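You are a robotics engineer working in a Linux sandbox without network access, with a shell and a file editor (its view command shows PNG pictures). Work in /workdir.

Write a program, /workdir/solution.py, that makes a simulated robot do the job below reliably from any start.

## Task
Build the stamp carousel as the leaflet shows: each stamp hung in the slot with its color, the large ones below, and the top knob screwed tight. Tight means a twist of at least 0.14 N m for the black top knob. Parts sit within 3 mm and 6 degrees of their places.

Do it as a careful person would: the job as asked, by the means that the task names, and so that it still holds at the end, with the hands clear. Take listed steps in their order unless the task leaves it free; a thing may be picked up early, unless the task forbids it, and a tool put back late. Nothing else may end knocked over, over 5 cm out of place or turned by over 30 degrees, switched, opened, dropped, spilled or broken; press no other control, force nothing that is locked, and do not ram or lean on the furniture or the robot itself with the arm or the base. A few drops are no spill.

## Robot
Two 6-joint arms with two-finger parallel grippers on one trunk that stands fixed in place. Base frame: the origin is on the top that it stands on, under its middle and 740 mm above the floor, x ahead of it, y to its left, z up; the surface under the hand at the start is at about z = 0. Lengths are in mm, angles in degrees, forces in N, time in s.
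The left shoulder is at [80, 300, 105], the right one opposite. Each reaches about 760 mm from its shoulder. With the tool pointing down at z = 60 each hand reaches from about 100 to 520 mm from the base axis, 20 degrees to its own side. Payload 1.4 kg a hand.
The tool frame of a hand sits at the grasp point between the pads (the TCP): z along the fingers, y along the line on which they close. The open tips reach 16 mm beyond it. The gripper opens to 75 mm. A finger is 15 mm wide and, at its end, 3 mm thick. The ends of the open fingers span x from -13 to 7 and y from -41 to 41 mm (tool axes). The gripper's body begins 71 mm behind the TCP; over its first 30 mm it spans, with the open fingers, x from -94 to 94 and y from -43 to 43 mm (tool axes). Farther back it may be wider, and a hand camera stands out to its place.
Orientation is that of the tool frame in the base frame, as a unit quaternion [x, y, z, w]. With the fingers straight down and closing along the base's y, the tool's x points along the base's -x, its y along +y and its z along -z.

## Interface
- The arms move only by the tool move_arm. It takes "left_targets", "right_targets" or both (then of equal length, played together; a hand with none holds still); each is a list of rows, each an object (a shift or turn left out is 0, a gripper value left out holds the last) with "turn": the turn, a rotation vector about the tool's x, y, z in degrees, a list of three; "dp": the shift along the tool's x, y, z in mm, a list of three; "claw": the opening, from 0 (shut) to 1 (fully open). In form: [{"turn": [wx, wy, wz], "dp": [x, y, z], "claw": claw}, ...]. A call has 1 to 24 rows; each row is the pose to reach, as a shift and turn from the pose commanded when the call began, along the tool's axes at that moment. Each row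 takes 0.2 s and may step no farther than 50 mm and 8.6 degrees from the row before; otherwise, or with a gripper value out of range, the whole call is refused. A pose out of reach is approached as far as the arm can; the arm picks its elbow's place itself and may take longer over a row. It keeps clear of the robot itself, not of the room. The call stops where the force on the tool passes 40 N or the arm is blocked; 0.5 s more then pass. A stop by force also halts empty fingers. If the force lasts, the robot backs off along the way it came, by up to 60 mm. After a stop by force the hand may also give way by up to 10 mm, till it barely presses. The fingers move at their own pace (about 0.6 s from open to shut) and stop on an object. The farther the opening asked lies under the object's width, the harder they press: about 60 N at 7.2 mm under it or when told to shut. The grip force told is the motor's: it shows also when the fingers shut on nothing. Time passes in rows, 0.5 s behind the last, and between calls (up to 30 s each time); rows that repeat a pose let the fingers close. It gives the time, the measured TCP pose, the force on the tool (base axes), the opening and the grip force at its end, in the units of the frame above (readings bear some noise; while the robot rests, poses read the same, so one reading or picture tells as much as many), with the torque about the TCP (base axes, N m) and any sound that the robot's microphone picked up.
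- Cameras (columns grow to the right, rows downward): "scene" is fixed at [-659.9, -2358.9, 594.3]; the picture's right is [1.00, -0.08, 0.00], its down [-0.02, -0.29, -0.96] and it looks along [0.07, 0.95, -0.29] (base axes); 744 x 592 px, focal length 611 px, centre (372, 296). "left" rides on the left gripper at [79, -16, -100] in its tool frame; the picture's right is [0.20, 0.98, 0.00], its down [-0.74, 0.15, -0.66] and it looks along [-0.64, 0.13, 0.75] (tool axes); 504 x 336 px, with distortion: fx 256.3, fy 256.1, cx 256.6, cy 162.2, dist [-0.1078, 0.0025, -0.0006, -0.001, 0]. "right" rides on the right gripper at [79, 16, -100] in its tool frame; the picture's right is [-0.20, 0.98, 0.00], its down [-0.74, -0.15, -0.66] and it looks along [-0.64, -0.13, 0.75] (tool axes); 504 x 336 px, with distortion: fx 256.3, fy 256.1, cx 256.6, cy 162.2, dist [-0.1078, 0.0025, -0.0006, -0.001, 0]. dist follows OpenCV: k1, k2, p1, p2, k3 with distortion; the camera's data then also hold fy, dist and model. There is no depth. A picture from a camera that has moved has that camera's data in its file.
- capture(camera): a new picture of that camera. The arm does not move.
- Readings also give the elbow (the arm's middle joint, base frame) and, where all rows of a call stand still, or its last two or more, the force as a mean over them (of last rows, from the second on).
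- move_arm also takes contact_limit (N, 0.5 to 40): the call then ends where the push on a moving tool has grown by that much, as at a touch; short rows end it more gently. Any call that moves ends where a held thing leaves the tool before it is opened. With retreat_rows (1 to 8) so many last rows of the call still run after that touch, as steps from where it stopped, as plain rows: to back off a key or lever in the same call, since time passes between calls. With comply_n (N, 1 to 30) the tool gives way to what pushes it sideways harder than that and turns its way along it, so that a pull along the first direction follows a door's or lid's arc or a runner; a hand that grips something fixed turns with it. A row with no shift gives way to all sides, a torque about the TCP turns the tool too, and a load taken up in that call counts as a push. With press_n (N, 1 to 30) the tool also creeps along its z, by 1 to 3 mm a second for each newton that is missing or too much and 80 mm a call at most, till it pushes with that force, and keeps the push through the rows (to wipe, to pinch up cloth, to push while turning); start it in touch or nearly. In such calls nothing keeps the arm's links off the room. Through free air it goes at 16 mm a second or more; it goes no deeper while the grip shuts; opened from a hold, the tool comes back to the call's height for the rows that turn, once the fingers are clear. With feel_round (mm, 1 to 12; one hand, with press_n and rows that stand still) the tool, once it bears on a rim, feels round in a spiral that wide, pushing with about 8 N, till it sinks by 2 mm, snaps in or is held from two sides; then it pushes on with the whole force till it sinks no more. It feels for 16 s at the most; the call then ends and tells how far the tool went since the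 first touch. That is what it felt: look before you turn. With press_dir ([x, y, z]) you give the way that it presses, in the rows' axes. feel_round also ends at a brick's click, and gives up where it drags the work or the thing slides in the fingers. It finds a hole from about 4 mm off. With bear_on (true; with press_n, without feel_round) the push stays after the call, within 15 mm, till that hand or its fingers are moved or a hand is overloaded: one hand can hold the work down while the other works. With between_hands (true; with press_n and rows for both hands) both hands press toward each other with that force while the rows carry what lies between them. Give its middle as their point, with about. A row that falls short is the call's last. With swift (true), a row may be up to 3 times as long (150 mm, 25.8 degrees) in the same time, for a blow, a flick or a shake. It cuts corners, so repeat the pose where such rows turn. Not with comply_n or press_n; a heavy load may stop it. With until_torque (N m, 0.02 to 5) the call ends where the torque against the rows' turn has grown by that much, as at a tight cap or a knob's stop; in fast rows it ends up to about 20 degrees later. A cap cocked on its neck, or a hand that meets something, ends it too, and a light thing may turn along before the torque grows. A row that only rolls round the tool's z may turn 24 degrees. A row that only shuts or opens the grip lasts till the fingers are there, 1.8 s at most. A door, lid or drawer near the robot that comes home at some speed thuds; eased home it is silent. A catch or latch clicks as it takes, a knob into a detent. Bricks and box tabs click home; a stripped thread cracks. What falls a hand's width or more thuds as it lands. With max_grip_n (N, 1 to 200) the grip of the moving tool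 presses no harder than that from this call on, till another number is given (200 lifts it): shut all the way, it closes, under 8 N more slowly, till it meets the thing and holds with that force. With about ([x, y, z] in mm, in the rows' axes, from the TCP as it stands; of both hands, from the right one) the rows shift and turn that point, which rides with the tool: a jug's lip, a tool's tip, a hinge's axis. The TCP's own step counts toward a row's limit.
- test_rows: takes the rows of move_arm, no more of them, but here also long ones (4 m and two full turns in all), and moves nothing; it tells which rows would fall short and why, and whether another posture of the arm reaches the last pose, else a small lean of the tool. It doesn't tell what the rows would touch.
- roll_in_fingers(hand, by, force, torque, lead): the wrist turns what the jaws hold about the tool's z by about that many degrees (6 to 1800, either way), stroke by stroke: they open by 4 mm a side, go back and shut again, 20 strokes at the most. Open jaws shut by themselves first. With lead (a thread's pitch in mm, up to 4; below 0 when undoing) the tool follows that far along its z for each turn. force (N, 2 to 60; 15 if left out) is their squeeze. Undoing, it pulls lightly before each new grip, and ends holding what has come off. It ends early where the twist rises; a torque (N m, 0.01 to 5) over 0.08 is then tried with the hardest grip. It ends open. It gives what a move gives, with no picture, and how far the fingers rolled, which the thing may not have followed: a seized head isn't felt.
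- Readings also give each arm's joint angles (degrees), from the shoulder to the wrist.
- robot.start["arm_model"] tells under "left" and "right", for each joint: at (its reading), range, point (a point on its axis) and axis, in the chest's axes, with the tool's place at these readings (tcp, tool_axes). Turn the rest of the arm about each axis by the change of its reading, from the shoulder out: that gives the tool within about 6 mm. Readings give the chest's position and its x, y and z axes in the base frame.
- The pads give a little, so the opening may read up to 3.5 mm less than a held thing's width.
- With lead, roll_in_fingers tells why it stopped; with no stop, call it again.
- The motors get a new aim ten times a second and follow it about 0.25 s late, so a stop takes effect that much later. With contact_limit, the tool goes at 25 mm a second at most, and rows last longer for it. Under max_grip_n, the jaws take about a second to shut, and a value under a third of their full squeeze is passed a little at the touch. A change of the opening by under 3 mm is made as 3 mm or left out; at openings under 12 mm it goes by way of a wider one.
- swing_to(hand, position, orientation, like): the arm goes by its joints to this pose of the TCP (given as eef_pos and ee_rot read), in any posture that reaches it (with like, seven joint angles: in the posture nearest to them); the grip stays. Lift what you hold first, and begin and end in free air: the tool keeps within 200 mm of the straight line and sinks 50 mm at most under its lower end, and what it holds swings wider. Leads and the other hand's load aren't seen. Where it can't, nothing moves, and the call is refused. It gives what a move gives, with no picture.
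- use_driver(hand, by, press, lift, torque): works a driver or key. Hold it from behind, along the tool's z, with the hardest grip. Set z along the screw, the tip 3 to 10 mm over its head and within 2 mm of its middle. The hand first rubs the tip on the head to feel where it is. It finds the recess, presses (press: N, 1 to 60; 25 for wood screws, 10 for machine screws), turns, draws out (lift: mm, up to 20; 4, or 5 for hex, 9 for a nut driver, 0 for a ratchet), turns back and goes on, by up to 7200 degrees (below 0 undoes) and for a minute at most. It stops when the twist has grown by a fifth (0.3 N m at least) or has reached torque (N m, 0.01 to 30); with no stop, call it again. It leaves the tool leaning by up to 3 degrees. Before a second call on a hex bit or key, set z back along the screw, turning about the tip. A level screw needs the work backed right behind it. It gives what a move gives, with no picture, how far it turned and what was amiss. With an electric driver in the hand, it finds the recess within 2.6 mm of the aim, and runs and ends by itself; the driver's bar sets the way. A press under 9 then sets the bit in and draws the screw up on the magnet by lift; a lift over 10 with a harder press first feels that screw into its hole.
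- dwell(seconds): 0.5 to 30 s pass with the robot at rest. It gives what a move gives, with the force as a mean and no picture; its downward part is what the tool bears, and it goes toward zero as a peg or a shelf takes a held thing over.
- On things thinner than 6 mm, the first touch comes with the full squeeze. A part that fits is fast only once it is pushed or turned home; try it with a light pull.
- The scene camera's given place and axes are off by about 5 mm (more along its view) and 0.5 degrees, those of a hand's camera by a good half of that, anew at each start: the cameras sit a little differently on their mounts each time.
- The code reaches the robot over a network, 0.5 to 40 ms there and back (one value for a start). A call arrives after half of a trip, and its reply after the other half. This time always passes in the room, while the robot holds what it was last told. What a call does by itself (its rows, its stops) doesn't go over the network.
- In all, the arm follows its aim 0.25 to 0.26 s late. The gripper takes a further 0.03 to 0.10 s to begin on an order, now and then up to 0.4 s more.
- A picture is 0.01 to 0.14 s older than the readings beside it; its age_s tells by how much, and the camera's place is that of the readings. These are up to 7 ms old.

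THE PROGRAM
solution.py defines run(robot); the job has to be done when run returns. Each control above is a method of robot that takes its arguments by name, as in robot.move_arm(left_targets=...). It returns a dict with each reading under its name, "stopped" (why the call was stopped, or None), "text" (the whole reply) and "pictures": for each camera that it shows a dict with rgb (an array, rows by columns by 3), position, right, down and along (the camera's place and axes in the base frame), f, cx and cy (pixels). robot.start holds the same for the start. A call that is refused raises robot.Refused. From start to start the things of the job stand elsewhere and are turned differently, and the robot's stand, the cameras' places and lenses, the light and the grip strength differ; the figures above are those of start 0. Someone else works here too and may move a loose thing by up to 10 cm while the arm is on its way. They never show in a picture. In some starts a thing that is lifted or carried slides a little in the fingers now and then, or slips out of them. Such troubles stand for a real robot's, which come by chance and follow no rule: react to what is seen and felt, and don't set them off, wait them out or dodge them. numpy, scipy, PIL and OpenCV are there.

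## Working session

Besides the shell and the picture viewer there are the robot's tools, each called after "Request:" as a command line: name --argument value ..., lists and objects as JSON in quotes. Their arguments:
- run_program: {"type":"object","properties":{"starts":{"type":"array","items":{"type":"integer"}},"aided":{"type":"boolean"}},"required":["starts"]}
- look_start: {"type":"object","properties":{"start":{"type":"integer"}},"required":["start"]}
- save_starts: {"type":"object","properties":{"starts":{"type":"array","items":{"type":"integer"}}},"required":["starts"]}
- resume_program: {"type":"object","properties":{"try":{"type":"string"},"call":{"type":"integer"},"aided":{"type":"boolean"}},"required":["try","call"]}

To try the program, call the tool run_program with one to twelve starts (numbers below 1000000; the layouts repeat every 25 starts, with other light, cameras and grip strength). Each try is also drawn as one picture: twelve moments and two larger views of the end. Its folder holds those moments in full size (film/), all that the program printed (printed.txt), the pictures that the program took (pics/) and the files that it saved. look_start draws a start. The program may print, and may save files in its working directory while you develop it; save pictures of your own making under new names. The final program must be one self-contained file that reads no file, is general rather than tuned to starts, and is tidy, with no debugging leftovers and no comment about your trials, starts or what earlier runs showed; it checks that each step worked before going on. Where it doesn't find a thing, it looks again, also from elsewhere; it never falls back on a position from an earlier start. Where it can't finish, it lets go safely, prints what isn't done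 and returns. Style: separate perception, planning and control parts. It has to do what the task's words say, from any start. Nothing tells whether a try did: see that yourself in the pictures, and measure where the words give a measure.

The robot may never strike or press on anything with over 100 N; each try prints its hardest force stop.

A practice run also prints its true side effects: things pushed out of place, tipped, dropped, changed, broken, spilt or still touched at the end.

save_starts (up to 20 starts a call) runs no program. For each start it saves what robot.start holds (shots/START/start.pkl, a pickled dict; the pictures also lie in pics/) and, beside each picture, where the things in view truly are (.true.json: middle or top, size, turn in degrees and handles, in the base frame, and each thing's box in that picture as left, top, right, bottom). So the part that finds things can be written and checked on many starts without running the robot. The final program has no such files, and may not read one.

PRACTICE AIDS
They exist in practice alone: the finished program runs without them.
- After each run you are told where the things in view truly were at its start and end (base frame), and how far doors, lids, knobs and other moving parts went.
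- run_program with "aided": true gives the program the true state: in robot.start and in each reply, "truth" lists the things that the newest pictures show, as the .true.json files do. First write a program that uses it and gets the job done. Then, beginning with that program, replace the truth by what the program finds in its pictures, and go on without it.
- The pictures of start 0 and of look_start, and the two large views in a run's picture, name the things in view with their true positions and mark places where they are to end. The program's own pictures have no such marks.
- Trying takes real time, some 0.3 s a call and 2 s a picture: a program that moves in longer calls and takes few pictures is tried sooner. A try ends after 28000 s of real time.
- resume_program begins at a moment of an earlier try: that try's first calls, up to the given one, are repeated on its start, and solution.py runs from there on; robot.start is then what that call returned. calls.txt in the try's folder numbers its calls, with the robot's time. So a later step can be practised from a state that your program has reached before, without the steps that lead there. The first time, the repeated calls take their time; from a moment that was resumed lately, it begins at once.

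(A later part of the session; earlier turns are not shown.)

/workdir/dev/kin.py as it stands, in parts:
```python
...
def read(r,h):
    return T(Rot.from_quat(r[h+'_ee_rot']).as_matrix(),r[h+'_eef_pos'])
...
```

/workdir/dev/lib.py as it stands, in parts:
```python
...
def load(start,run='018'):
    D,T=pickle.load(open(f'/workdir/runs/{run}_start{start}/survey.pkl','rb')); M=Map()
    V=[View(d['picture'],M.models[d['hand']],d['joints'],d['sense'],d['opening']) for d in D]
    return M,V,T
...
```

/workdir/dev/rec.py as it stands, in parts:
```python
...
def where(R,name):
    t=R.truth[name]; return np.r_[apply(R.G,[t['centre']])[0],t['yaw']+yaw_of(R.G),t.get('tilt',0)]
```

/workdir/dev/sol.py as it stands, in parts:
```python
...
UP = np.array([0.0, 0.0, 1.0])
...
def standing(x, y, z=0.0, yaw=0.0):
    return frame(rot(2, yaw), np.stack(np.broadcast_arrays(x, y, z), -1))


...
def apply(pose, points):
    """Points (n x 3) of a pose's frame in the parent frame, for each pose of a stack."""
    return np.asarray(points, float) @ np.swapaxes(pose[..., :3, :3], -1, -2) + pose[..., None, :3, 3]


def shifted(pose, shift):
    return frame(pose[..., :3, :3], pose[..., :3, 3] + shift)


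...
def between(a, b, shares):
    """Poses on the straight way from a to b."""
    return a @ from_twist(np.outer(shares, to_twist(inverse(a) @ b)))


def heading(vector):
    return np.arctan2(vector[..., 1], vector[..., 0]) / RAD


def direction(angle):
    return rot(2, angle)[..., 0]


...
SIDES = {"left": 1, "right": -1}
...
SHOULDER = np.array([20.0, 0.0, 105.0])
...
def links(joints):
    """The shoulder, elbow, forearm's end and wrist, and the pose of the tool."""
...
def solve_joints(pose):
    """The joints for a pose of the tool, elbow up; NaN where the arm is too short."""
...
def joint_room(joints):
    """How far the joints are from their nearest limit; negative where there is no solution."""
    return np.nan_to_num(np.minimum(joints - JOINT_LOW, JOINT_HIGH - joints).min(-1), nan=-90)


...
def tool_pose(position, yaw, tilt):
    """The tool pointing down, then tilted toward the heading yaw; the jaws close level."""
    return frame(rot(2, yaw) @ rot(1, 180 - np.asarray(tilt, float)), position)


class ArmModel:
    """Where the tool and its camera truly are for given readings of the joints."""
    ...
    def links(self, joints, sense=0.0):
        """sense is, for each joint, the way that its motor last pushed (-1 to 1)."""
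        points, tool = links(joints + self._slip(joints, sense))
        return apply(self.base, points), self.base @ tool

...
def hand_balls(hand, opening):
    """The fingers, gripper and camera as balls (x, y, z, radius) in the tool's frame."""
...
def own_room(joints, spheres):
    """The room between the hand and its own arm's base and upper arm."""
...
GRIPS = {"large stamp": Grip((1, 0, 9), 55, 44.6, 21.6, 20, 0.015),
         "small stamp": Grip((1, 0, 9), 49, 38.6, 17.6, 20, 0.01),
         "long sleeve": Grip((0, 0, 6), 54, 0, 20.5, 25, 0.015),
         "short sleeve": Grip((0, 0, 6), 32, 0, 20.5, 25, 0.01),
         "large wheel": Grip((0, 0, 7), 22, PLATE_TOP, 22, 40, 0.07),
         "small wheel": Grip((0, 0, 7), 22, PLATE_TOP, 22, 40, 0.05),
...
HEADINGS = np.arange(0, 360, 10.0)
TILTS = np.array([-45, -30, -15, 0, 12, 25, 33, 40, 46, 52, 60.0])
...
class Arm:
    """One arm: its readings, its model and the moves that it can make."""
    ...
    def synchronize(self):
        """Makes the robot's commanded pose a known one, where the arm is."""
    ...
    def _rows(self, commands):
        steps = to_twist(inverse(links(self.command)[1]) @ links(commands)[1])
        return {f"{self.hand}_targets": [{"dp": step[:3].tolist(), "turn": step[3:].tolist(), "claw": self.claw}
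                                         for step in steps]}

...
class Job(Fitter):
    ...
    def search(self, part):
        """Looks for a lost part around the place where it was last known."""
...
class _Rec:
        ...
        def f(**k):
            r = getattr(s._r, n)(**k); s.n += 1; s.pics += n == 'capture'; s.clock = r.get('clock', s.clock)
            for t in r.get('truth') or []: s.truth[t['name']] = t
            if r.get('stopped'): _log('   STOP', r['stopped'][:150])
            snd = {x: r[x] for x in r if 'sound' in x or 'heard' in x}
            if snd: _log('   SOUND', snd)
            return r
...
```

View /workdir/runs/030_start200/film.png

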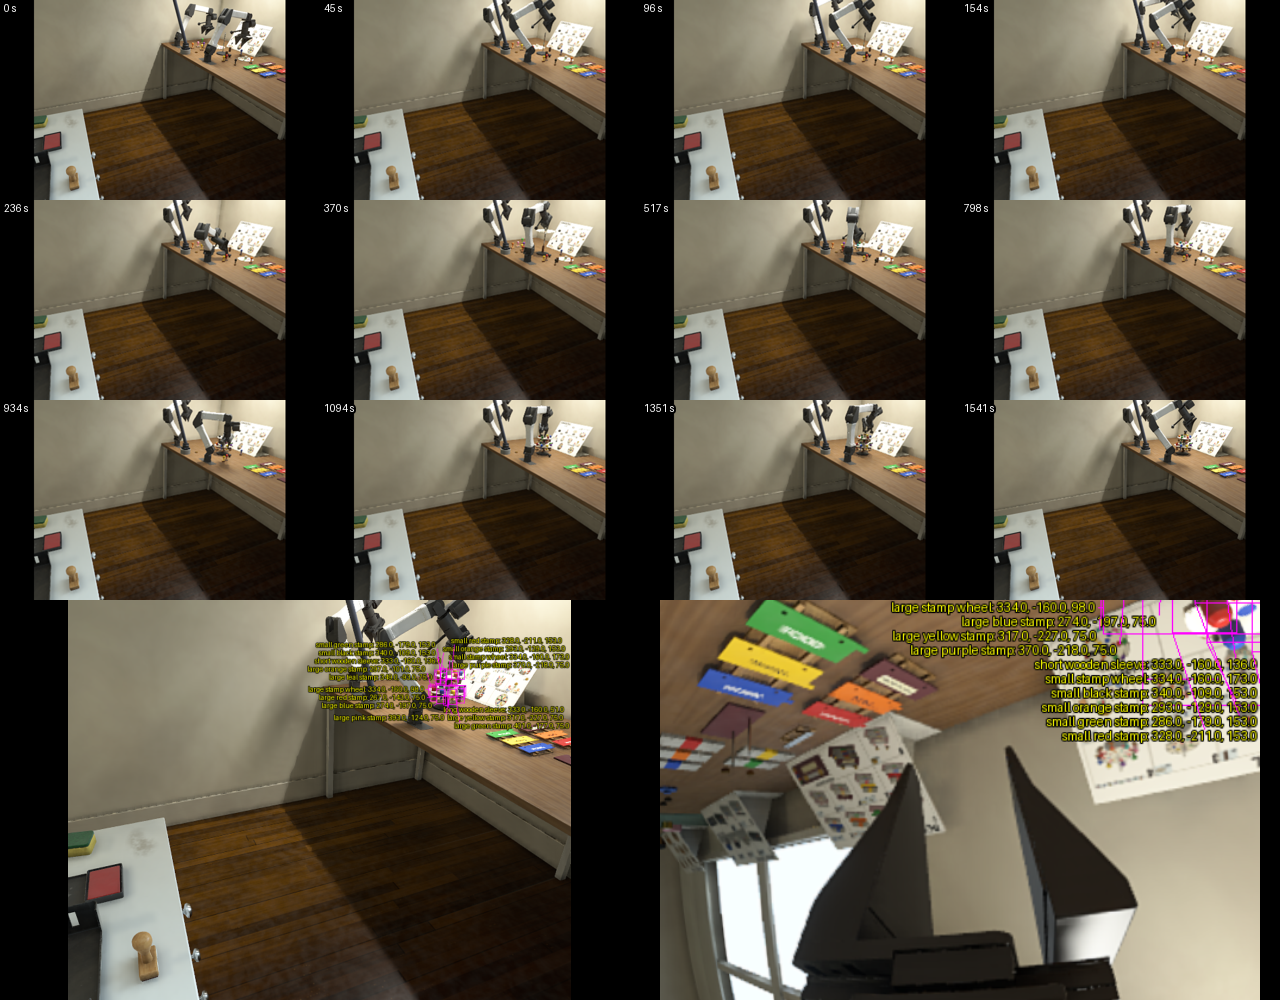

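```bash
cd /workdir; ls runs/030_start200 runs/030_start200/film; tail -30 runs/030_start207/calls.txt | cut -c1-250
```

```text
runs/030_start200:
calls.txt
film
film.png
pics
printed.txt
solution.py

runs/030_start200/film:
00_0s.png
01_45s.png
02_96s.png
03_154s.png
04_236s.png
05_370s.png
06_517s.png
07_798s.png
08_934s.png
09_1094s.png
10_1351s.png
11_1541s.png
612 1178.9 s move_arm
613 1184.3 s move_arm
614 1186.1 s move_arm
615 1186.1 s capture
616 1187.5 s move_arm
617 1188.2 s swing_to
618 1189.4 s move_arm
619 1190.2 s move_arm
620 1192.1 s move_arm
621 1194.2 s move_arm
622 1194.2 s capture
623 1196.1 s move_arm
624 1196.8 s swing_to
625 1198.4 s move_arm
626 1199.2 s move_arm
627 1203.6 s move_arm
628 1205.3 s move_arm
629 1205.4 s capture
630 1206.6 s move_arm
631 1207.3 s swing_to
632 1208.2 s move_arm
633 1209.1 s move_arm
634 1212.9 s move_arm
635 1218.2 s move_arm
636 1220.1 s move_arm
637 1220.1 s capture
638 1221.2 s move_arm
639 1221.9 s swing_to
640 1222.6 s move_arm
641 1226.5 s move_arm
```

```bash
cd /workdir; cp solution.py /tmp/solution_030.py; cat > dev/body.py <<'EOF'
import sys, pickle
sys.path.insert(0, '/workdir/dev')
from sol import *
def run(robot):
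    rng = np.random.default_rng(0); out = []
    for hand in ('left', 'right'):
        arm = Arm(robot, hand, ArmModel(hand)); arm.synchronize()
        n = 0
        while n < (700 if hand == 'left' else 150):
            a = rng.uniform(-140, 140); r = rng.uniform(50, 190); z = rng.choice([rng.uniform(0, 20), rng.uniform(20, 200)])
            tool = tool_pose(direction(a) * r + z * UP, rng.uniform(0, 360), rng.uniform(-45, 60))
            hover = shifted(tool, direction(a) * 110)
            q = solve_joints(between(hover, tool, np.linspace(0, 1, 8)))
            if joint_room(q).min() < 3: continue
            room = own_room(q, hand_balls(hand, 46))
            if not (room[0] > 30 and room[-1] < 10): continue
            n += 1
            rows = np.vstack([np.linspace(arm.command, q[0], 8)[1:], q[-1:]])
            arm.claw = [46 / 75, 0.04, 1.0][n % 3 if n > 400 else 0]
            try: rep = robot.test_rows(**arm._rows(rows))
            except robot.Refused as e: rep = {'text': 'REFUSED ' + str(e)}
            if n < 4: print(rep['text'][:400], [k for k in rep])
            out.append((hand, hover, tool, arm.claw, rep['text']))
    pickle.dump(out, open('/workdir/dev/body.pkl', 'wb'))
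EOF
printf 'import sys\nsys.path.insert(0, "/workdir/dev")\nfrom body import run\n' > solution.py
```

```text
(no output)
```

Request:
run_program --starts '[7]' --aided true

```text
start 7: the program ran to its end; ended at 30 s after 852 calls; force stops 0; side effects: none; picture: runs/031_start7/film.png
truly, at the start (base frame, mm): long wooden sleeve middle [513.0, 421.0, 33.0], turned 117.0 degrees; large stamp wheel middle [407.0, 865.0, 15.0], turned 88.0 degrees; large red stamp middle [365.0, 667.0, 32.0], turned -15.0 degrees; large blue stamp middle [156.0, 401.0, 32.0], turned 75.0 degrees; large yellow stamp middle [218.0, 611.0, 32.0], turned -89.0 degrees; large purple stamp middle [67.0, 616.0, 32.0], turned 124.0 degrees; large green stamp middle [72.0, 744.0, 32.0], turned -13.0 degrees; large pink stamp middle [285.0, 593.0, 32.0], turned -148.0 degrees; large teal stamp middle [365.0, 540.0, 32.0], turned -120.0 degrees; large orange stamp middle [215.0, 475.0, 32.0], turned 100.0 degrees; short wooden sleeve middle [431.0, 680.0, 23.0], turned -49.0 degrees; small stamp wheel middle [328.0, 275.0, 15.0], turned -89.0 degrees; small black stamp middle [153.0, 179.0, 29.0], turned -65.0 degrees; small orange stamp middle [359.0, 140.0, 29.0], turned -162.0 degrees; small green stamp middle [190.0, 319.0, 29.0], turned -11.0 degrees; small red stamp middle [510.0, 377.0, 29.0], turned 81.0 degrees
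truly, at the end (base frame, mm): long wooden sleeve middle [513.0, 421.0, 33.0], turned 117.0 degrees; large stamp wheel middle [407.0, 865.0, 15.0], turned 88.0 degrees; large red stamp middle [365.0, 667.0, 32.0], turned -15.0 degrees; large blue stamp middle [156.0, 401.0, 32.0], turned 75.0 degrees; large yellow stamp middle [218.0, 611.0, 32.0], turned -89.0 degrees; large purple stamp middle [67.0, 616.0, 32.0], turned 124.0 degrees; large green stamp middle [72.0, 744.0, 32.0], turned -13.0 degrees; large pink stamp middle [285.0, 593.0, 32.0], turned -148.0 degrees; large teal stamp middle [365.0, 540.0, 32.0], turned -120.0 degrees; large orange stamp middle [215.0, 475.0, 32.0], turned 100.0 degrees; short wooden sleeve middle [431.0, 680.0, 23.0], turned -49.0 degrees; small stamp wheel middle [328.0, 275.0, 15.0], turned -89.0 degrees; small black stamp middle [153.0, 179.0, 29.0], turned -65.0 degrees; small orange stamp middle [359.0, 140.0, 29.0], turned -162.0 degrees; small green stamp middle [190.0, 319.0, 29.0], turned -11.0 degrees; small red stamp middle [510.0, 377.0, 29.0], turned 81.0 degrees
left hand would fall short: row 8 (row 8: the arm would meet the robot's body; short by 26.0 mm and 0.0 degrees; no clear posture reaches the last pose from here) ['stopped', 'text', 'left hand would fall short', 'truth', 'pictures']
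left hand would fall short: row 6, 7, 8 (row 6: the arm would meet the robot's body; short by 100.0 mm and 18.0 degrees; no clear posture reaches the last pose from here; it does with the tool turned by [26.0, 14.0, 7.0] degrees about the base axes) ['stopped', 'text', 'left hand would fall short', 'truth', 'pictures']
left hand would fall short: row 6, 7, 8 (row 6: the arm would meet the robot's body; short by 78.0 mm and 14.0 degrees; no clear posture reaches the last pose from here; it does with the tool turned by [15.0, -20.0, -17.0] degrees about the base axes) ['stopped', 'text', 'left hand would fall short', 'truth', 'pictures']
every row is in reach ['stopped', 'text', 'every row is in reach', 'truth', 'pictures']
right hand would fall short: row 6, 7, 8 (row 6: the arm would meet the robot's body; short by 29.0 mm and 12.0 degrees; no clear posture reaches the last pose from here) ['stopped', 'text', 'right hand would fall short', 'truth', 'pictures']
right hand would fall short: row 8 (row 8: the arm would meet the robot's body; short by 8.0 mm and 0.0 degrees; no clear posture reaches the last pose from here; it does with the tool turned by [-14.0, -2.0, -6.0] degrees about the base axes) ['stopped', 'text', 'right hand would fall short', 'truth', 'pictures']
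```

```bash
cd /workdir/dev; cat > b1.py <<'EOF'
import pickle, re, collections
from sol import *
D = pickle.load(open('body.pkl','rb'))
c = collections.Counter(); rec = []
for hand, hover, tool, claw, text in D:
    m = re.search(r'row ([\d, ]+) \(row (\d+): ([^;]*); short by ([\d.]+) mm and ([\d.]+)', text)
    key = (m.group(2), m.group(3)) if m else text[:30]
    c[key] += 1
    if not m and 'every' in text: rec.append((hand, tool, claw, 0))
    elif m and m.group(2) == '8' and 'body' in m.group(3):
        s = float(m.group(4)); rec.append((hand, between(tool, hover, [s / 110])[0], claw, s))
print(c)
pickle.dump(rec, open('body2.pkl','wb'))
rows = []
for hand, tool, claw, s in rec:
    q = solve_joints(tool)[None]; sp = hand_balls(hand, claw * 75)
    points, tools = links(q); cen = apply(tools, sp[:, :3])[0]
    r = []
    for start, end, radius in ((np.zeros(3), SHOULDER * UP, 61), (points[0, 0], points[0, 1], 19)):
        share = np.clip((cen - start) @ (end - start) / np.sum((end - start) ** 2), 0, 1)
        d = np.linalg.norm(cen - start - share[:, None] * (end - start), axis=-1) - sp[:, 3] - radius
        r += [d.min(), d.argmin()]
    rows.append([s, min(r[0], r[2]), *r, claw])
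rows = np.array(rows)
b = rows[rows[:, 0] > 0]; f = rows[rows[:, 0] == 0]
print('boundary n', len(b), np.percentile(b[:, 1], [0, 5, 25, 50, 75, 95, 100]))
print('free n', len(f), np.percentile(f[:, 1], [0, 5, 25, 50, 75, 95, 100]))
sp = hand_balls('left', 46)
for x in b[np.argsort(-b[:, 1])][:25]: print(x, sp[int(x[3])], sp[int(x[5])])
EOF
python3 b1.py
```

```text
Counter({('8', "the arm would meet the robot's body"): 606, 'every row is in reach': 74, ('7', "the arm would meet the robot's body"): 73, ('6', "the arm would meet the robot's body"): 71, ('7', 'joint 6 at its end (1 is at the shoulder)'): 17, ('6', 'joint 6 at its end (1 is at the shoulder)'): 6, ('5', "the arm would meet the robot's body"): 3})
boundary n 606 [-36.3 -11.8  -2.9  13.7  28.6  56.8  65.7]
free n 74 [-23.7 -17.8  -6.1   1.6   5.7   9.3   9.6]
[87.  65.7 65.7 87.  95.  48.   0.6] [ -0.3 -30.8 -31.    7.8] [  87.  -17. -110.   27.]
[100.   64.3  87.2  48.   64.3  48.    0.6] [  87.  -17. -110.   27.] [  87.  -17. -110.   27.]
[85.  64.2 64.2 52.  92.9 48.   0.6] [ 6.  24.5 14.5  1.5] [  87.  -17. -110.   27.]
[64.  63.4 63.4 95.  69.8 48.   0.6] [ -3.2 -33.8 -45.   10.8] [  87.  -17. -110.   27.]
[101.   63.2  63.2  35.   89.9  35.    0.6] [ -3.  40. -73.  12.] [ -3.  40. -73.  12.]
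[108.   63.1  63.1  35.   88.4  35.    0.6] [ -3.  40. -73.  12.] [ -3.  40. -73.  12.]
[76.  62.4 62.4 42.  85.1 42.   0.6] [ -19.  -26. -102.   27.] [ -19.  -26. -102.   27.]
[107.   62.3  62.3  39.   84.6  39.    0. ] [ -44.  -26. -102.   27.] [ -44.  -26. -102.   27.]
[58.  62.1 62.1 30.  87.7 30.   0.6] [ -3. -40. -73.  12.] [ -3. -40. -73.  12.]
[77.  61.4 61.4 42.  83.5 42.   0.6] [ -19.  -26. -102.   27.] [ -19.  -26. -102.   27.]
[81.  61.4 61.4 44.  83.5 44.   0.6] [ -19.   26. -102.   27.] [ -19.   26. -102.   27.]
[67.  61.2 61.2 95.  94.3 30.   0.6] [ -3.2 -33.8 -45.   10.8] [ -3. -40. -73.  12.]
[102.   60.7  60.7  30.   88.8  30.    0.6] [ -3. -40. -73.  12.] [ -3. -40. -73.  12.]
[61.  60.6 60.6 42.  82.7 42.   0.6] [ -19.  -26. -102.   27.] [ -19.  -26. -102.   27.]
[108.   60.5  60.5  42.   82.6  42.    0.6] [ -19.  -26. -102.   27.] [ -19.  -26. -102.   27.]
[80.  60.2 60.2 44.  82.3 44.   0.6] [ -19.   26. -102.   27.] [ -19.   26. -102.   27.]
[104.   60.2  60.2  35.   83.9  35.    0.6] [ -3.  40. -73.  12.] [ -3.  40. -73.  12.]
[73.  59.9 59.9 95.  67.9 48.   0.6] [ -3.2 -33.8 -45.   10.8] [  87.  -17. -110.   27.]
[80.  59.7 59.7 38.  81.9 38.   0.6] [ -69.   26. -102.   27.] [ -69.   26. -102.   27.]
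[73.  59.5 59.5 44.  81.7 44.   0.6] [ -19.   26. -102.   27.] [ -19.   26. -102.   27.]
[74.  59.4 59.4 39.  83.6 39.   0.6] [ -44.  -26. -102.   27.] [ -44.  -26. -102.   27.]
[88.  58.  58.  44.  80.3 44.   0.6] [ -19.   26. -102.   27.] [ -19.   26. -102.   27.]
[54.  57.9 57.9 96.  79.4 35.   0.6] [ -3.2  33.8 -45.   10.8] [ -3.  40. -73.  12.]
[77.  57.7 57.7 35.  81.  35.   0.6] [ -3.  40. -73.  12.] [ -3.  40. -73.  12.]
[85.  57.6 57.6 42.  81.  42.   0. ] [ -19.  -26. -102.   27.] [ -19.  -26. -102.   27.]
```

```bash
cd /workdir/dev; cat >> b1.py <<'EOF'
print()
for (hand, tool, claw, s), r in sorted(zip(rec, rows), key=lambda x: -x[1][1] * (x[0][3] > 0))[:140:4]:
    q = solve_joints(tool); print(hand, f'{s:.0f} room {r[1]:.0f}', 'tcp', tool[:3, 3], 'head', f'{heading(tool[:3,3]):.0f}', 'q', q, 'body', apply(tool, [[-44, 0, -90]])[0])
EOF
python3 b1.py | tail -36
```

```text
right 87 room 66 tcp [  43.8 -149.5    4.4] head -74 q [-109.7   21.9  131.7   61.9  -25.3   31. ] body [ -36.1 -197.7   41. ]
right 101 room 63 tcp [ -63.2 -155.3    9.1] head -112 q [-81.4   1.5 139.7  53.4  18.7 -50.7] body [   4.1 -191.5   73.9]
right 58 room 62 tcp [  17.2 -159.8    5. ] head -84 q [-101.9   -5.3  140.7   51.1   -6.5   44.9] body [ -31.4 -191.1   86.8]
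left 102 room 61 tcp [ 10.7 169.5   1.7] head 86 q [ 58.4  -3.2 143.1  49.3 -15.2  58.2] body [ 79.9 168.3  74. ]
left 104 room 60 tcp [ 10.1 166.8  13. ] head 87 q [100.4 -11.9 141.9  51.    1.4 -54.7] body [-32.3 186.4 101.6]
left 74 room 59 tcp [-48.6 182.4   4.5] head 105 q [ 72.3  -9.3 149.4  43.7 -21.7  79.9] body [ 25.1 171.5  71.5]
left 85 room 58 tcp [  5.6 179.3   1. ] head 88 q [ 57.5  -9.3 148.7  45.1 -17.9  75.6] body [ 72.1 156.7  72.4]
left 81 room 57 tcp [  7.  170.9  16.6] head 88 q [ 91.7 -18.6 144.   52.  -10.3 -75.9] body [-19.  176.5 113.2]
left 109 room 57 tcp [  7.2 170.7  17.3] head 88 q [ 89.3 -19.1 144.1  52.7 -13.  -80. ] body [-14.8 174.8 114.9]
left 76 room 56 tcp [-94.1 149.1  15.7] head 122 q [101.4 -17.1 146.1  51.5  -6.6  85.3] body [-42.1 164.1 100. ]
left 106 room 54 tcp [ 55.3 156.6   9.9] head 71 q [ 93.4 -11.9 144.7  50.9   8.5 -66.2] body [  0.9 176.6  91.6]
left 89 room 53 tcp [ 28.7 162.1  16.1] head 80 q [ 62.5 -14.7 143.6  52.6  -3.2  65.4] body [ 78.1 159.6 103.2]
left 98 room 53 tcp [ 61.5 153.3  10. ] head 68 q [ 88.7 -14.2 145.4  50.9   5.9 -69.5] body [ 11.8 173.2  94.7]
left 84 room 51 tcp [ 13.2 170.7  23.6] head 86 q [ 78.5 -23.7 145.8  50.5 -21.1 -70.1] body [  7.5 174.  123.5]
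left 59 room 50 tcp [ 29.3 162.3  16.8] head 80 q [ 61.7 -18.8 146.   53.3  -2.7  80. ] body [ 75.2 147.1 104.6]
left 73 room 49 tcp [  4.1 170.6   8.5] head 89 q [ 70.2 -13.  144.5  50.1  -4.4  69.8] body [ 55.3 170.9  94.6]
right 89 room 49 tcp [-130.8 -130.4    3.1] head -135 q [-90.6  -1.3 152.7  40.3  35.  -70.2] body [ -45.5 -156.    49. ]
right 65 room 48 tcp [ 82.9 139.6   5.9] head 59 q [ 59.4 -20.  147.4  51.3  14.8  85. ] body [100.3 131.2 104.2]
right 75 room 47 tcp [  38.8 -161.    18.5] head -76 q [-82.1 -24.2 147.1  50.2 -19.4 -69.9] body [  48.1 -162.8  118.3]
left 73 room 46 tcp [   0.7 -141.3   39.9] head -90 q [-75.5  -4.3 132.8  64.4   5.8 -23.9] body [  41.4 -191.5  116.4]
left 85 room 45 tcp [  61.9 -145.9   34. ] head -67 q [-61.3 -23.3 142.8  59.1  -9.4 -80.9] body [  88.7 -136.3  130. ]
right 79 room 44 tcp [  57.3 -171.5    5.9] head -72 q [-51.5 -27.6 155.4  37.4  34.8  65.1] body [  67.5 -154.6  104.1]
left 44 room 43 tcp [  70.4 -139.7   11.3] head -63 q [-53.9 -20.3 146.8  51.5  -5.4 -69.9] body [ 103.8 -130.1  105.3]
left 101 room 42 tcp [108.6 212.7  17.2] head 63 q [ 72.6 -20.1 149.4  23.1  22.7  36.5] body [ 95.  204.6 116.1]
left 78 room 41 tcp [  65.5 -143.1   19.1] head -65 q [-54.6 -23.4 146.8  55.8  24.7  88.1] body [  63.7 -144.5  119.2]
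left 33 room 40 tcp [ 80.3 100.4   9.9] head 51 q [ 74.3  13.2 132.5  63.5  12.1 -20.7] body [ 68.4 183.9  63.8]
right 59 room 39 tcp [ 79.9 138.   11.3] head 60 q [ 66.1 -19.4 146.1  48.9  -6.5 -55.7] body [ 63.4 164.5 106.5]
left 72 room 38 tcp [143.2 -60.5   7.7] head -23 q [-70.6   4.8 147.5  51.1 -31.2  50.2] body [  88.4 -132.2   51.3]
left 32 room 37 tcp [129.1  97.8  13.2] head 37 q [ 52.1 -22.9 148.6  54.4  -0.7 -97.1] body [ 92.2 119.8 103.7]
left 100 room 36 tcp [ -9.1 166.7  19.9] head 93 q [ 79.  -34.3 153.6  43.1 -25.9 -54. ] body [ -2.8 160.9 119.7]
left 42 room 35 tcp [133.  -67.    0.3] head -27 q [-49.8 -18.6 150.8  49.6  -5.7  72.6] body [ 104.5 -111.8   85.3]
left 108 room 35 tcp [ 44.1 160.1  14.1] head 75 q [ 61.1 -22.7 148.1  54.9   1.4 103.8] body [ 74.9 131.8 105.1]
left 50 room 34 tcp [  93.5 -122.2    0.8] head -53 q [-73.7  -0.3 139.6  52.3  -9.7  39.2] body [  66.8 -182.4   76.3]
left 85 room 33 tcp [ 57.3 126.5  13.3] head 66 q [ 17.6   9.3 143.7  57.5 -28.3  38.9] body [137.6  81.7  52.9]
right 104 room 32 tcp [  54.9 -254.1    6.3] head -78 q [-80.1 -24.5 161.3  -1.5  -4.9  -4.9] body [  45.5 -223.1  101.1]
```

```bash
cd /workdir/dev; cat > b2.py <<'EOF'
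import pickle
from sol import *
from scipy.optimize import least_squares
rec = pickle.load(open('body2.pkl','rb'))
Q = np.array([solve_joints(t) for _, t, _, _ in rec]); S = np.array([r[3] for r in rec])
P, T = links(Q)
SP = np.array([hand_balls(h, c * 75) for h, _, c, _ in rec])
C = np.einsum('nij,nkj->nki', T[:, :3, :3], SP[..., :3]) + T[:, None, :3, 3]; R = SP[..., 3]
def cap(a, b, r):
    a, b = np.asarray(a, float), np.asarray(b, float)
    share = np.clip(np.sum((C - a) * (b - a), -1) / np.sum((b - a) ** 2, -1), 0, 1)
    return (np.linalg.norm(C - a - share[..., None] * (b - a), axis=-1) - R - r).min(1)
def boxd(c, h, r):
    d = abs(C - c) - np.abs(h)
    return (np.linalg.norm(np.maximum(d, 0), axis=-1) + np.minimum(d.max(-1), 0) - R - r).min(1)
def parts(p, kind):
    a = cap([0, 0, 0], [0, 0, p[0]], p[1]); u = cap(P[:, None, 0], P[:, None, 1], p[2])
    b = cap([p[3], -p[4], p[5]], [p[3], p[4], p[5]], p[6]) if kind == 0 else boxd([p[3], 0, p[5]], [p[7], p[4], p[8]], p[6])
    return np.array([a, u, b])
for kind, p0 in ((0, [105, 50, 19, 0, 80, 10, 45]), (1, [105, 50, 19, 0, 100, 10, 20, 36, 10])):
    def res(p):
        m = parts(p, kind).min(0); return np.where(S > 0, m, np.minimum(m, 0))
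    r = least_squares(res, p0, loss='soft_l1', f_scale=4); print(r.x, r.cost)
    m = parts(r.x, kind); w = m.argmin(0); m = m.min(0)
    for k in range(3): print(k, (w[S > 0] == k).sum(), np.percentile(m[(S > 0) & (w == k)], [0, 5, 25, 50, 75, 95, 100]) if (w[S > 0] == k).any() else '')
    print('free', np.percentile(m[S == 0], [0, 5, 25, 50]))
for i in np.argsort(-m * (S > 0))[:14]: print(rec[i][0], f'{S[i]:.0f} room {m[i]:.0f} {w[i]}', T[i, :3, 3], Q[i])
EOF
python3 b2.py
```

```text
[74.4 63.1 33.7 17.2 97.5 57.2 26. ] 16440.86177317417
0 182 [-38.4 -16.9  -5.2  -0.3  11.8  24.9  32.6]
1 118 [-13.1  -9.2  -3.6   0.3   4.4  28.8  49.6]
2 306 [-31.4 -22.7  -8.1   0.6   7.2  17.3  32.5]
free [-25.9 -17.2  -4.6   1.9]
[135.2  12.3  33.5  16.8 143.4  74.5 -14.2  84.6  -3.9] 6335.364672711206
0 0 
1 132 [-13.   -8.8  -2.7   0.5   3.1   7.   49.7]
2 474 [-16.4 -13.4  -1.6  -0.1   3.1   9.   28.5]
free [-15.4  -9.1   0.    2.7]
right 100 room 50 1 [ 33.6 203.5  61.1] [ 83.2  12.7 110.4  73.3   1.7  -5.6]
left 58 room 29 2 [148.9 -52.9  86.3] [-48.5 -32.9 139.5  72.2 -11.7  96.3]
left 19 room 17 2 [111.1 -13.4  97.5] [-39.2 -25.5 133.8  80.1  -9.6  48. ]
right 87 room 14 2 [  43.8 -149.5    4.4] [-109.7   21.9  131.7   61.9  -25.3   31. ]
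left 13 room 14 1 [ 82.2 -55.1 120.9] [-45.1 -31.8 128.1  82.6   0.6  28.6]
left 25 room 13 1 [86.6 70.7 94.1] [  8.7 -27.3 134.8  79.1  -8.   50.6]
left 14 room 13 2 [106.4  52.9  92.4] [ -1.2 -33.2 136.5  78.5  -4.8  69.8]
right 52 room 13 2 [ -66.5 -104.8    3.1] [-102.6   19.9  129.7   65.1   10.7  -15. ]
right 16 room 12 2 [121.3 -32.1  92.2] [-29.1 -35.5 135.8  80.3   4.3  97.4]
right 104 room 12 2 [  54.9 -254.1    6.3] [-80.1 -24.5 161.3  -1.5  -4.9  -4.9]
left 20 room 12 2 [135.2   6.   14.9] [-14.  -28.3 150.8  57.3   1.8  83.5]
left 45 room 11 2 [  47.5 -111.9   80.2] [-52.8 -31.5 136.9  72.9  -2.6 -58. ]
right 20 room 10 1 [-59.5 -56.6  95.4] [-136.3  -49.3  138.8   77.1    6.8   26.5]
right 46 room 10 2 [ -8.2 121.6  72.1] [ 90.7 -32.4 138.8  65.9   2.7  19.4]
```

```bash
cd /workdir/dev; cat > b3.py <<'EOF'
exec(open('b2.py').read().split('def parts')[0])
def parts(p):
    u = cap(P[:, None, 0], P[:, None, 1], p[0])
    b = boxd([p[1], 0, 0], [p[2], p[3], p[4]], p[5])
    a = cap([0, 0, 0], [0, 0, p[6]], p[7])
    return np.array([u, b, a])
def res(p):
    m = parts(p).min(0); return np.where(S > 0, m, np.minimum(m, 0))
for p0 in ([33, 10, 50, 110, 50, 15, 105, 45], [33, 0, 36, 100, 30, 30, 105, 55]):
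    r = least_squares(res, p0, loss='soft_l1', f_scale=4); print(r.x, r.cost)
m = parts(r.x); w = m.argmin(0); m = m.min(0)
for k in range(3): print(k, (w[S > 0] == k).sum(), np.percentile(m[(S > 0) & (w == k)], [0, 5, 25, 50, 75, 95, 100]) if (w[S > 0] == k).any() else '')
print('free', np.percentile(m[S == 0], [0, 5, 25, 50]))
p = r.x; d = abs(C - [p[1], 0, 0]) - p[2:5]; dd = np.linalg.norm(np.maximum(d, 0), axis=-1) + np.minimum(d.max(-1), 0) - R - p[5]
k = dd.argmin(1); loc = SP[np.arange(len(k)), k]
grp = np.where(k < 36, 0, np.where(k < 45, 1, np.where(k < 48, 2, np.where(k == 48, 3, np.where(loc[:, 2] < -25, 4, 5)))))
for g, n in enumerate(('rail', 'body', 'bracket', 'cam', 'fingerbase', 'tips')):
    s = (S > 0) & (w == 1) & (grp == g)
    if s.any(): print(n, s.sum(), np.percentile(m[s], [0, 10, 50, 90, 100]))
for i in np.argsort(-m * (S > 0))[:10]: print(rec[i][0], f'{S[i]:.0f} room {m[i]:.0f} {w[i]}', T[i, :3, 3], Q[i], loc[i])
EOF
python3 b3.py
```

```text
[ 33.6   7.9 125.  207.3 165.4 -94.3  73.8  61.7] 14544.810577619934
[ 33.6   7.8  81.  163.3 121.4 -50.4  75.1  61.5] 14546.744858021124
0 109 [-13.1  -9.6  -2.8   0.3   3.6  27.7  49.7]
1 338 [-32.6 -20.3  -6.8   0.6   6.   15.2  27.3]
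2 159 [-36.8 -15.8  -4.4  -0.5  11.6  25.3  29.7]
free [-24.2 -18.2  -3.    2. ]
rail 116 [-11.2  -5.3   3.5  11.9  22.1]
body 42 [-32.6 -23.8  -5.8   9.1  17.9]
bracket 2 [-19.4 -18.5 -15.  -11.6 -10.7]
cam 51 [-26.6 -22.9 -11.5   3.2   9.1]
fingerbase 70 [-9.3 -5.9  1.6 10.7 25.1]
tips 57 [-29.  -16.6  -1.3  12.9  27.3]
right 100 room 50 0 [ 33.6 203.5  61.1] [ 83.2  12.7 110.4  73.3   1.7  -5.6] [  6.  -24.5  14.5   1.5]
left 14 room 35 0 [106.4  52.9  92.4] [ -1.2 -33.2 136.5  78.5  -4.8  69.8] [ -0.3  -9.3 -31.    7.8]
left 51 room 34 0 [100.2  74.7  80.8] [ 40.3 -34.6 137.4  73.  -11.3 -69.7] [-25.4   9.3 -31.    7.8]
left 58 room 33 0 [148.9 -52.9  86.3] [-48.5 -32.9 139.5  72.2 -11.7  96.3] [-47.2 -33.8 -45.   10.8]
left 29 room 32 0 [102.  -94.3  56.3] [-46.9 -32.2 142.   65.7 -17.7 -75.5] [ -4.3  13.3 -54.   11.8]
left 60 room 30 2 [133.2 -41.2  55.5] [  9.5 -29.9 143.8  67.2   6.7 -80.2] [-51.  40. -73.  12.]
left 41 room 29 2 [137.4 -10.   45.6] [ -6.9 -29.1 143.   69.2  12.2 104.1] [-45.2 -34.8 -54.   11.8]
left 56 room 29 2 [130.    1.3  60.9] [-14.3 -31.6 141.4  69.5   3.2  77.1] [-45.2 -34.8 -54.   11.8]
right 16 room 28 0 [121.3 -32.1  92.2] [-29.1 -35.5 135.8  80.3   4.3  97.4] [-29.2 -28.  -18.    5. ]
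left 45 room 28 2 [124.2 -21.9  41.1] [-22.5 -26.9 143.8  61.5   1.7  47.2] [ -3. -40. -73.  12.]
```

```bash
cd /workdir/dev; cat > b4.py <<'EOF'
import pickle
from sol import *
from scipy.optimize import least_squares
rec = pickle.load(open('body2.pkl','rb'))
Q = np.array([solve_joints(t) for _, t, _, _ in rec]); S = np.array([r[3] for r in rec]); side = np.array([SIDES[r[0]] for r in rec])
P, T = links(Q)
def model(p, K):
    h = p[:4 * K].reshape(K, 4); q = p[4 * K:]
    loc = h[None, :, :3] * np.stack([np.ones(len(S)), side, np.ones(len(S))], 1)[:, None]
    C = np.einsum('nij,nkj->nki', T[:, :3, :3], loc) + T[:, None, :3, 3]; R = h[:, 3]
    def cap(a, b, r):
        a, b = np.asarray(a, float), np.asarray(b, float)
        share = np.clip(np.sum((C - a) * (b - a), -1) / np.sum((b - a) ** 2, -1), 0, 1)
        return (np.linalg.norm(C - a - share[..., None] * (b - a), axis=-1) - R - r)
    d = abs(C - [q[0], 0, 0]) - q[1:4]
    b = np.linalg.norm(np.maximum(d, 0), axis=-1) + np.minimum(d.max(-1), 0) - R
    return np.array([b, cap(P[:, None, 0], P[:, None, 1], q[4]), cap([0, 0, 0], [0, 0, q[5]], q[6])])
best = None
for seed in range(14):
    rng = np.random.default_rng(seed)
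    h0 = np.array([[-44, 0, -90, 60], [87, -17, -110, 35], [-44, 35, -73, 30], [-44, -35, -73, 30], [-20, 25, -30, 20], [-20, -25, -30, 20], [0, 0, 0, 25]], float) + rng.normal(0, 8, (7, 4)) * (seed > 0)
    K = len(h0); p0 = np.r_[h0.ravel(), 0, 36, 100, 67, 33, 105, 45]
    def res(p):
        m = model(p, K).min((0, 2)); return np.r_[np.where(S > 0, m, np.minimum(m, 0)), 0.02 * (p - p0)]
    r = least_squares(res, p0, loss='soft_l1', f_scale=2, max_nfev=60); print(seed, round(r.cost), end='; ')
    if best is None or r.cost < best.cost: best = r
r = best; print(); print(r.x[:4 * K].reshape(K, 4), r.x[4 * K:])
M = model(r.x, K); m = M.min((0, 2)); w = M.min(2).argmin(0); k = M.min(0).argmin(1)
for j in range(3): print(j, [int(((w == j) & (k == i) & (S > 0)).sum()) for i in range(K)], np.percentile(m[(S > 0) & (w == j)], [0, 5, 25, 50, 75, 95, 100]) if (w[S > 0] == j).any() else '')
print('free', np.percentile(m[S == 0], [0, 5, 25, 50]))
EOF
python3 b4.py
```

```text
0 3065; 1 2835; 2 3096; 3 3120; 4 3751; 5 3346; 6 3518; 7 3227; 8 2538; 9 3109; 10 2787; 11 3345; 12 2592; 13 3358; 
[[ -52.    -0.7  -62.9   96.9]
 [  82.1  -18.4 -120.4   49.5]
 [  -4.8   54.   -63.7   49. ]
 [   1.   -63.1  -62.3   38.9]
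 [  -4.6   40.3  -15.6   48.3]
 [   0.5  -45.2  -28.7   45.2]
 [ -26.8    3.2  -21.    -7. ]] [  1.4   5.8  75.7  51.1  16.1 105.    8.6]
0 [79, 38, 67, 51, 34, 35, 0] [-27.8  -8.2  -2.5   0.    2.3   6.4  18. ]
1 [41, 166, 47, 31, 5, 9, 0] [-10.2  -5.8  -1.8   0.2   2.2   5.6  50.1]
2 [1, 1, 0, 0, 1, 0, 0] [-1.7 -1.6 -1.2 -0.8  1.1  2.7  3. ]
free [-10.   -5.3   0.6   5.3]
```

```bash
cd /workdir/dev; cat > b5.py <<'EOF'
exec(open('b4.py').read().split('def model')[0])
CL = np.array([r[2] for r in rec]) * 75
def model(p, T=T, P=P, side=side, CL=CL):
    one = np.ones(len(T))
    h = np.array([[p[0] * one, 0 * one, p[1] * one, p[2] * one], [p[3] * one, p[4] * side, p[5] * one, p[6] * one]] +
                 [[p[7] * one, s * p[8] * one, p[9] * one, p[10] * one] for s in (-1, 1)] +
                 [[p[11] * one, s * (p[12] + p[15] * (CL - 46) / 2), p[13] * one, p[14] * one] for s in (-1, 1)]).transpose(2, 0, 1)
    q = p[16:]
    C = np.einsum('nij,nkj->nki', T[:, :3, :3], h[..., :3]) + T[:, None, :3, 3]; R = h[..., 3]
    def cap(a, b, r):
        a, b = np.asarray(a, float), np.asarray(b, float)
        share = np.clip(np.sum((C - a) * (b - a), -1) / np.sum((b - a) ** 2, -1), 0, 1)
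        return (np.linalg.norm(C - a - share[..., None] * (b - a), axis=-1) - R - r)
    return np.array([cap([q[0], -q[1], q[2]], [q[0], q[1], q[2]], q[3]), cap(P[:, None, 0], P[:, None, 1], q[4])])
if __name__ == '__main__':
  best = None
  for seed in range(16):
    rng = np.random.default_rng(seed)
    p0 = np.array([-52, -63, 67, 82, -18, -120, 20, -2, 58, -63, 15, -2, 42, -20, 16, 0, 1, 76, 40, 36, 46.]); pi = p0 + rng.normal(0, 8, len(p0)) * (seed > 0); pi[15] = 0.3
    def res(p):
        m = model(p).min((0, 2)); return np.r_[np.where(S > 0, m, np.minimum(m, 0)), 0.03 * (p - p0)]
    r = least_squares(res, pi, loss='soft_l1', f_scale=2, max_nfev=80); print(seed, round(r.cost), end='; ')
    if best is None or r.cost < best.cost: best = r
  r = best; print(); print(r.x)
  M = model(r.x); m = M.min((0, 2)); w = M.min(2).argmin(0); k = M.min(0).argmin(1)
  for j in range(2): print(j, [int(((w == j) & (k == i) & (S > 0)).sum()) for i in range(6)], np.percentile(m[(S > 0) & (w == j)], [0, 5, 25, 50, 75, 95, 100]))
  print('free', np.percentile(m[S == 0], [0, 5, 25, 50]))
  tools = standing(17, 125) @ GRIPS['collar'].grasps; q = solve_joints(tools).reshape(-1, 6); ok = joint_room(q) > 3
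  p, t = links(q[ok]); room = np.full(len(q), -99.); room[ok] = model(r.x, t, p, np.ones(ok.sum()), np.full(ok.sum(), 46.)).min((0, 2))
  print(TILTS)
  for h, row in zip(HEADINGS, room.reshape(36, -1)):
    if row.max() > -99: print(int(h), ' '.join('   .' if x == -99 else f'{x:4.0f}' for x in row))
EOF
python3 b5.py
```

```text
0 2505; 1 2504; 2 2504; 3 2480; 4 2504; 5 2480; 6 2503; 7 2505; 8 2480; 9 2503; 10 2505; 11 2503; 12 2480; 13 2480; 14 2480; 15 2480; 
[ -55.6  -59.2   67.    81.9  -18.5 -119.9   19.3   -4.5   52.   -61.4   19.9    1.2   41.2   -4.6   13.5   -0.2    1.6   71.2   45.9   37.5   46.3]
0 [85, 37, 65, 74, 27, 25] [-30.8  -9.   -2.3  -0.    2.7   6.5  12.2]
1 [35, 166, 38, 46, 7, 1] [-10.1  -5.6  -1.8   0.2   2.3   5.4  50.3]
free [-9.7 -5.2  1.   5.3]
[-45. -30. -15.   0.  12.  25.  33.  40.  46.  52.  60.]
0   -9  -13  -17  -19  -23  -25  -25    .    .    .    .
10   -3   -7  -11  -15  -20  -27  -29  -29    .    .    .
20    3   -1   -5   -9  -15  -25  -30  -34    .    .    .
30    9    5    1   -3   -9  -21  -28  -34  -39    .    .
40   16   12    4   -4   -4  -14  -22  -29  -36  -43    .
50   22   14   -2  -18  -22  -14  -21  -28  -34  -40    .
60   26   14   -4  -28  -41  -29  -20  -28  -35  -42    .
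70   28   16   -4  -32  -57  -41  -24  -36  -38  -42    .
80   31   20   -0  -27  -49  -39  -26  -42    .    .    .
90   26   22    6  -17  -31  -25  -20  -28    .    .    .
100   20   17   12   -3  -13  -13  -21  -28  -34  -40    .
110   14   10    6    2   -4  -16  -23  -28  -33  -39    .
120    8    4   -0   -4  -10  -21  -28  -33  -39  -44    .
130    2   -2   -6  -10  -16  -25  -30  -35  -38    .    .
140   -5   -9  -12  -16  -21  -27  -29  -31  -31    .    .
150  -11  -14  -18  -20  -23  -25  -25  -27    .    .    .
160  -16  -19  -22  -23  -24  -25  -26    .    .    .    .
170  -19  -22  -23  -24  -26  -28    .    .    .    .    .
180  -21  -23  -25  -29  -31  -30    .    .    .    .    .
190    .  -29  -32  -36  -36    .    .    .    .    .    .
200    .  -34  -41  -44  -42    .    .    .    .    .    .
210    .    .  -50  -51    .    .    .    .    .    .    .
220    .    .  -59    .    .    .    .    .    .    .    .
230    .    .  -68    .    .    .    .    .    .    .    .
280    .  -73    .    .    .    .    .    .    .    .    .
290  -50  -59  -61    .    .    .    .    .    .    .    .
300  -48  -45  -49    .    .    .    .    .    .    .    .
310  -42  -35  -39  -42    .    .    .    .    .    .    .
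320  -29  -31  -30  -35    .    .    .    .    .    .    .
330  -21  -23  -25  -27  -30    .    .    .    .    .    .
340  -19  -22  -23  -23  -25    .    .    .    .    .    .
350  -15  -18  -21  -23  -24  -24    .    .    .    .    .
```

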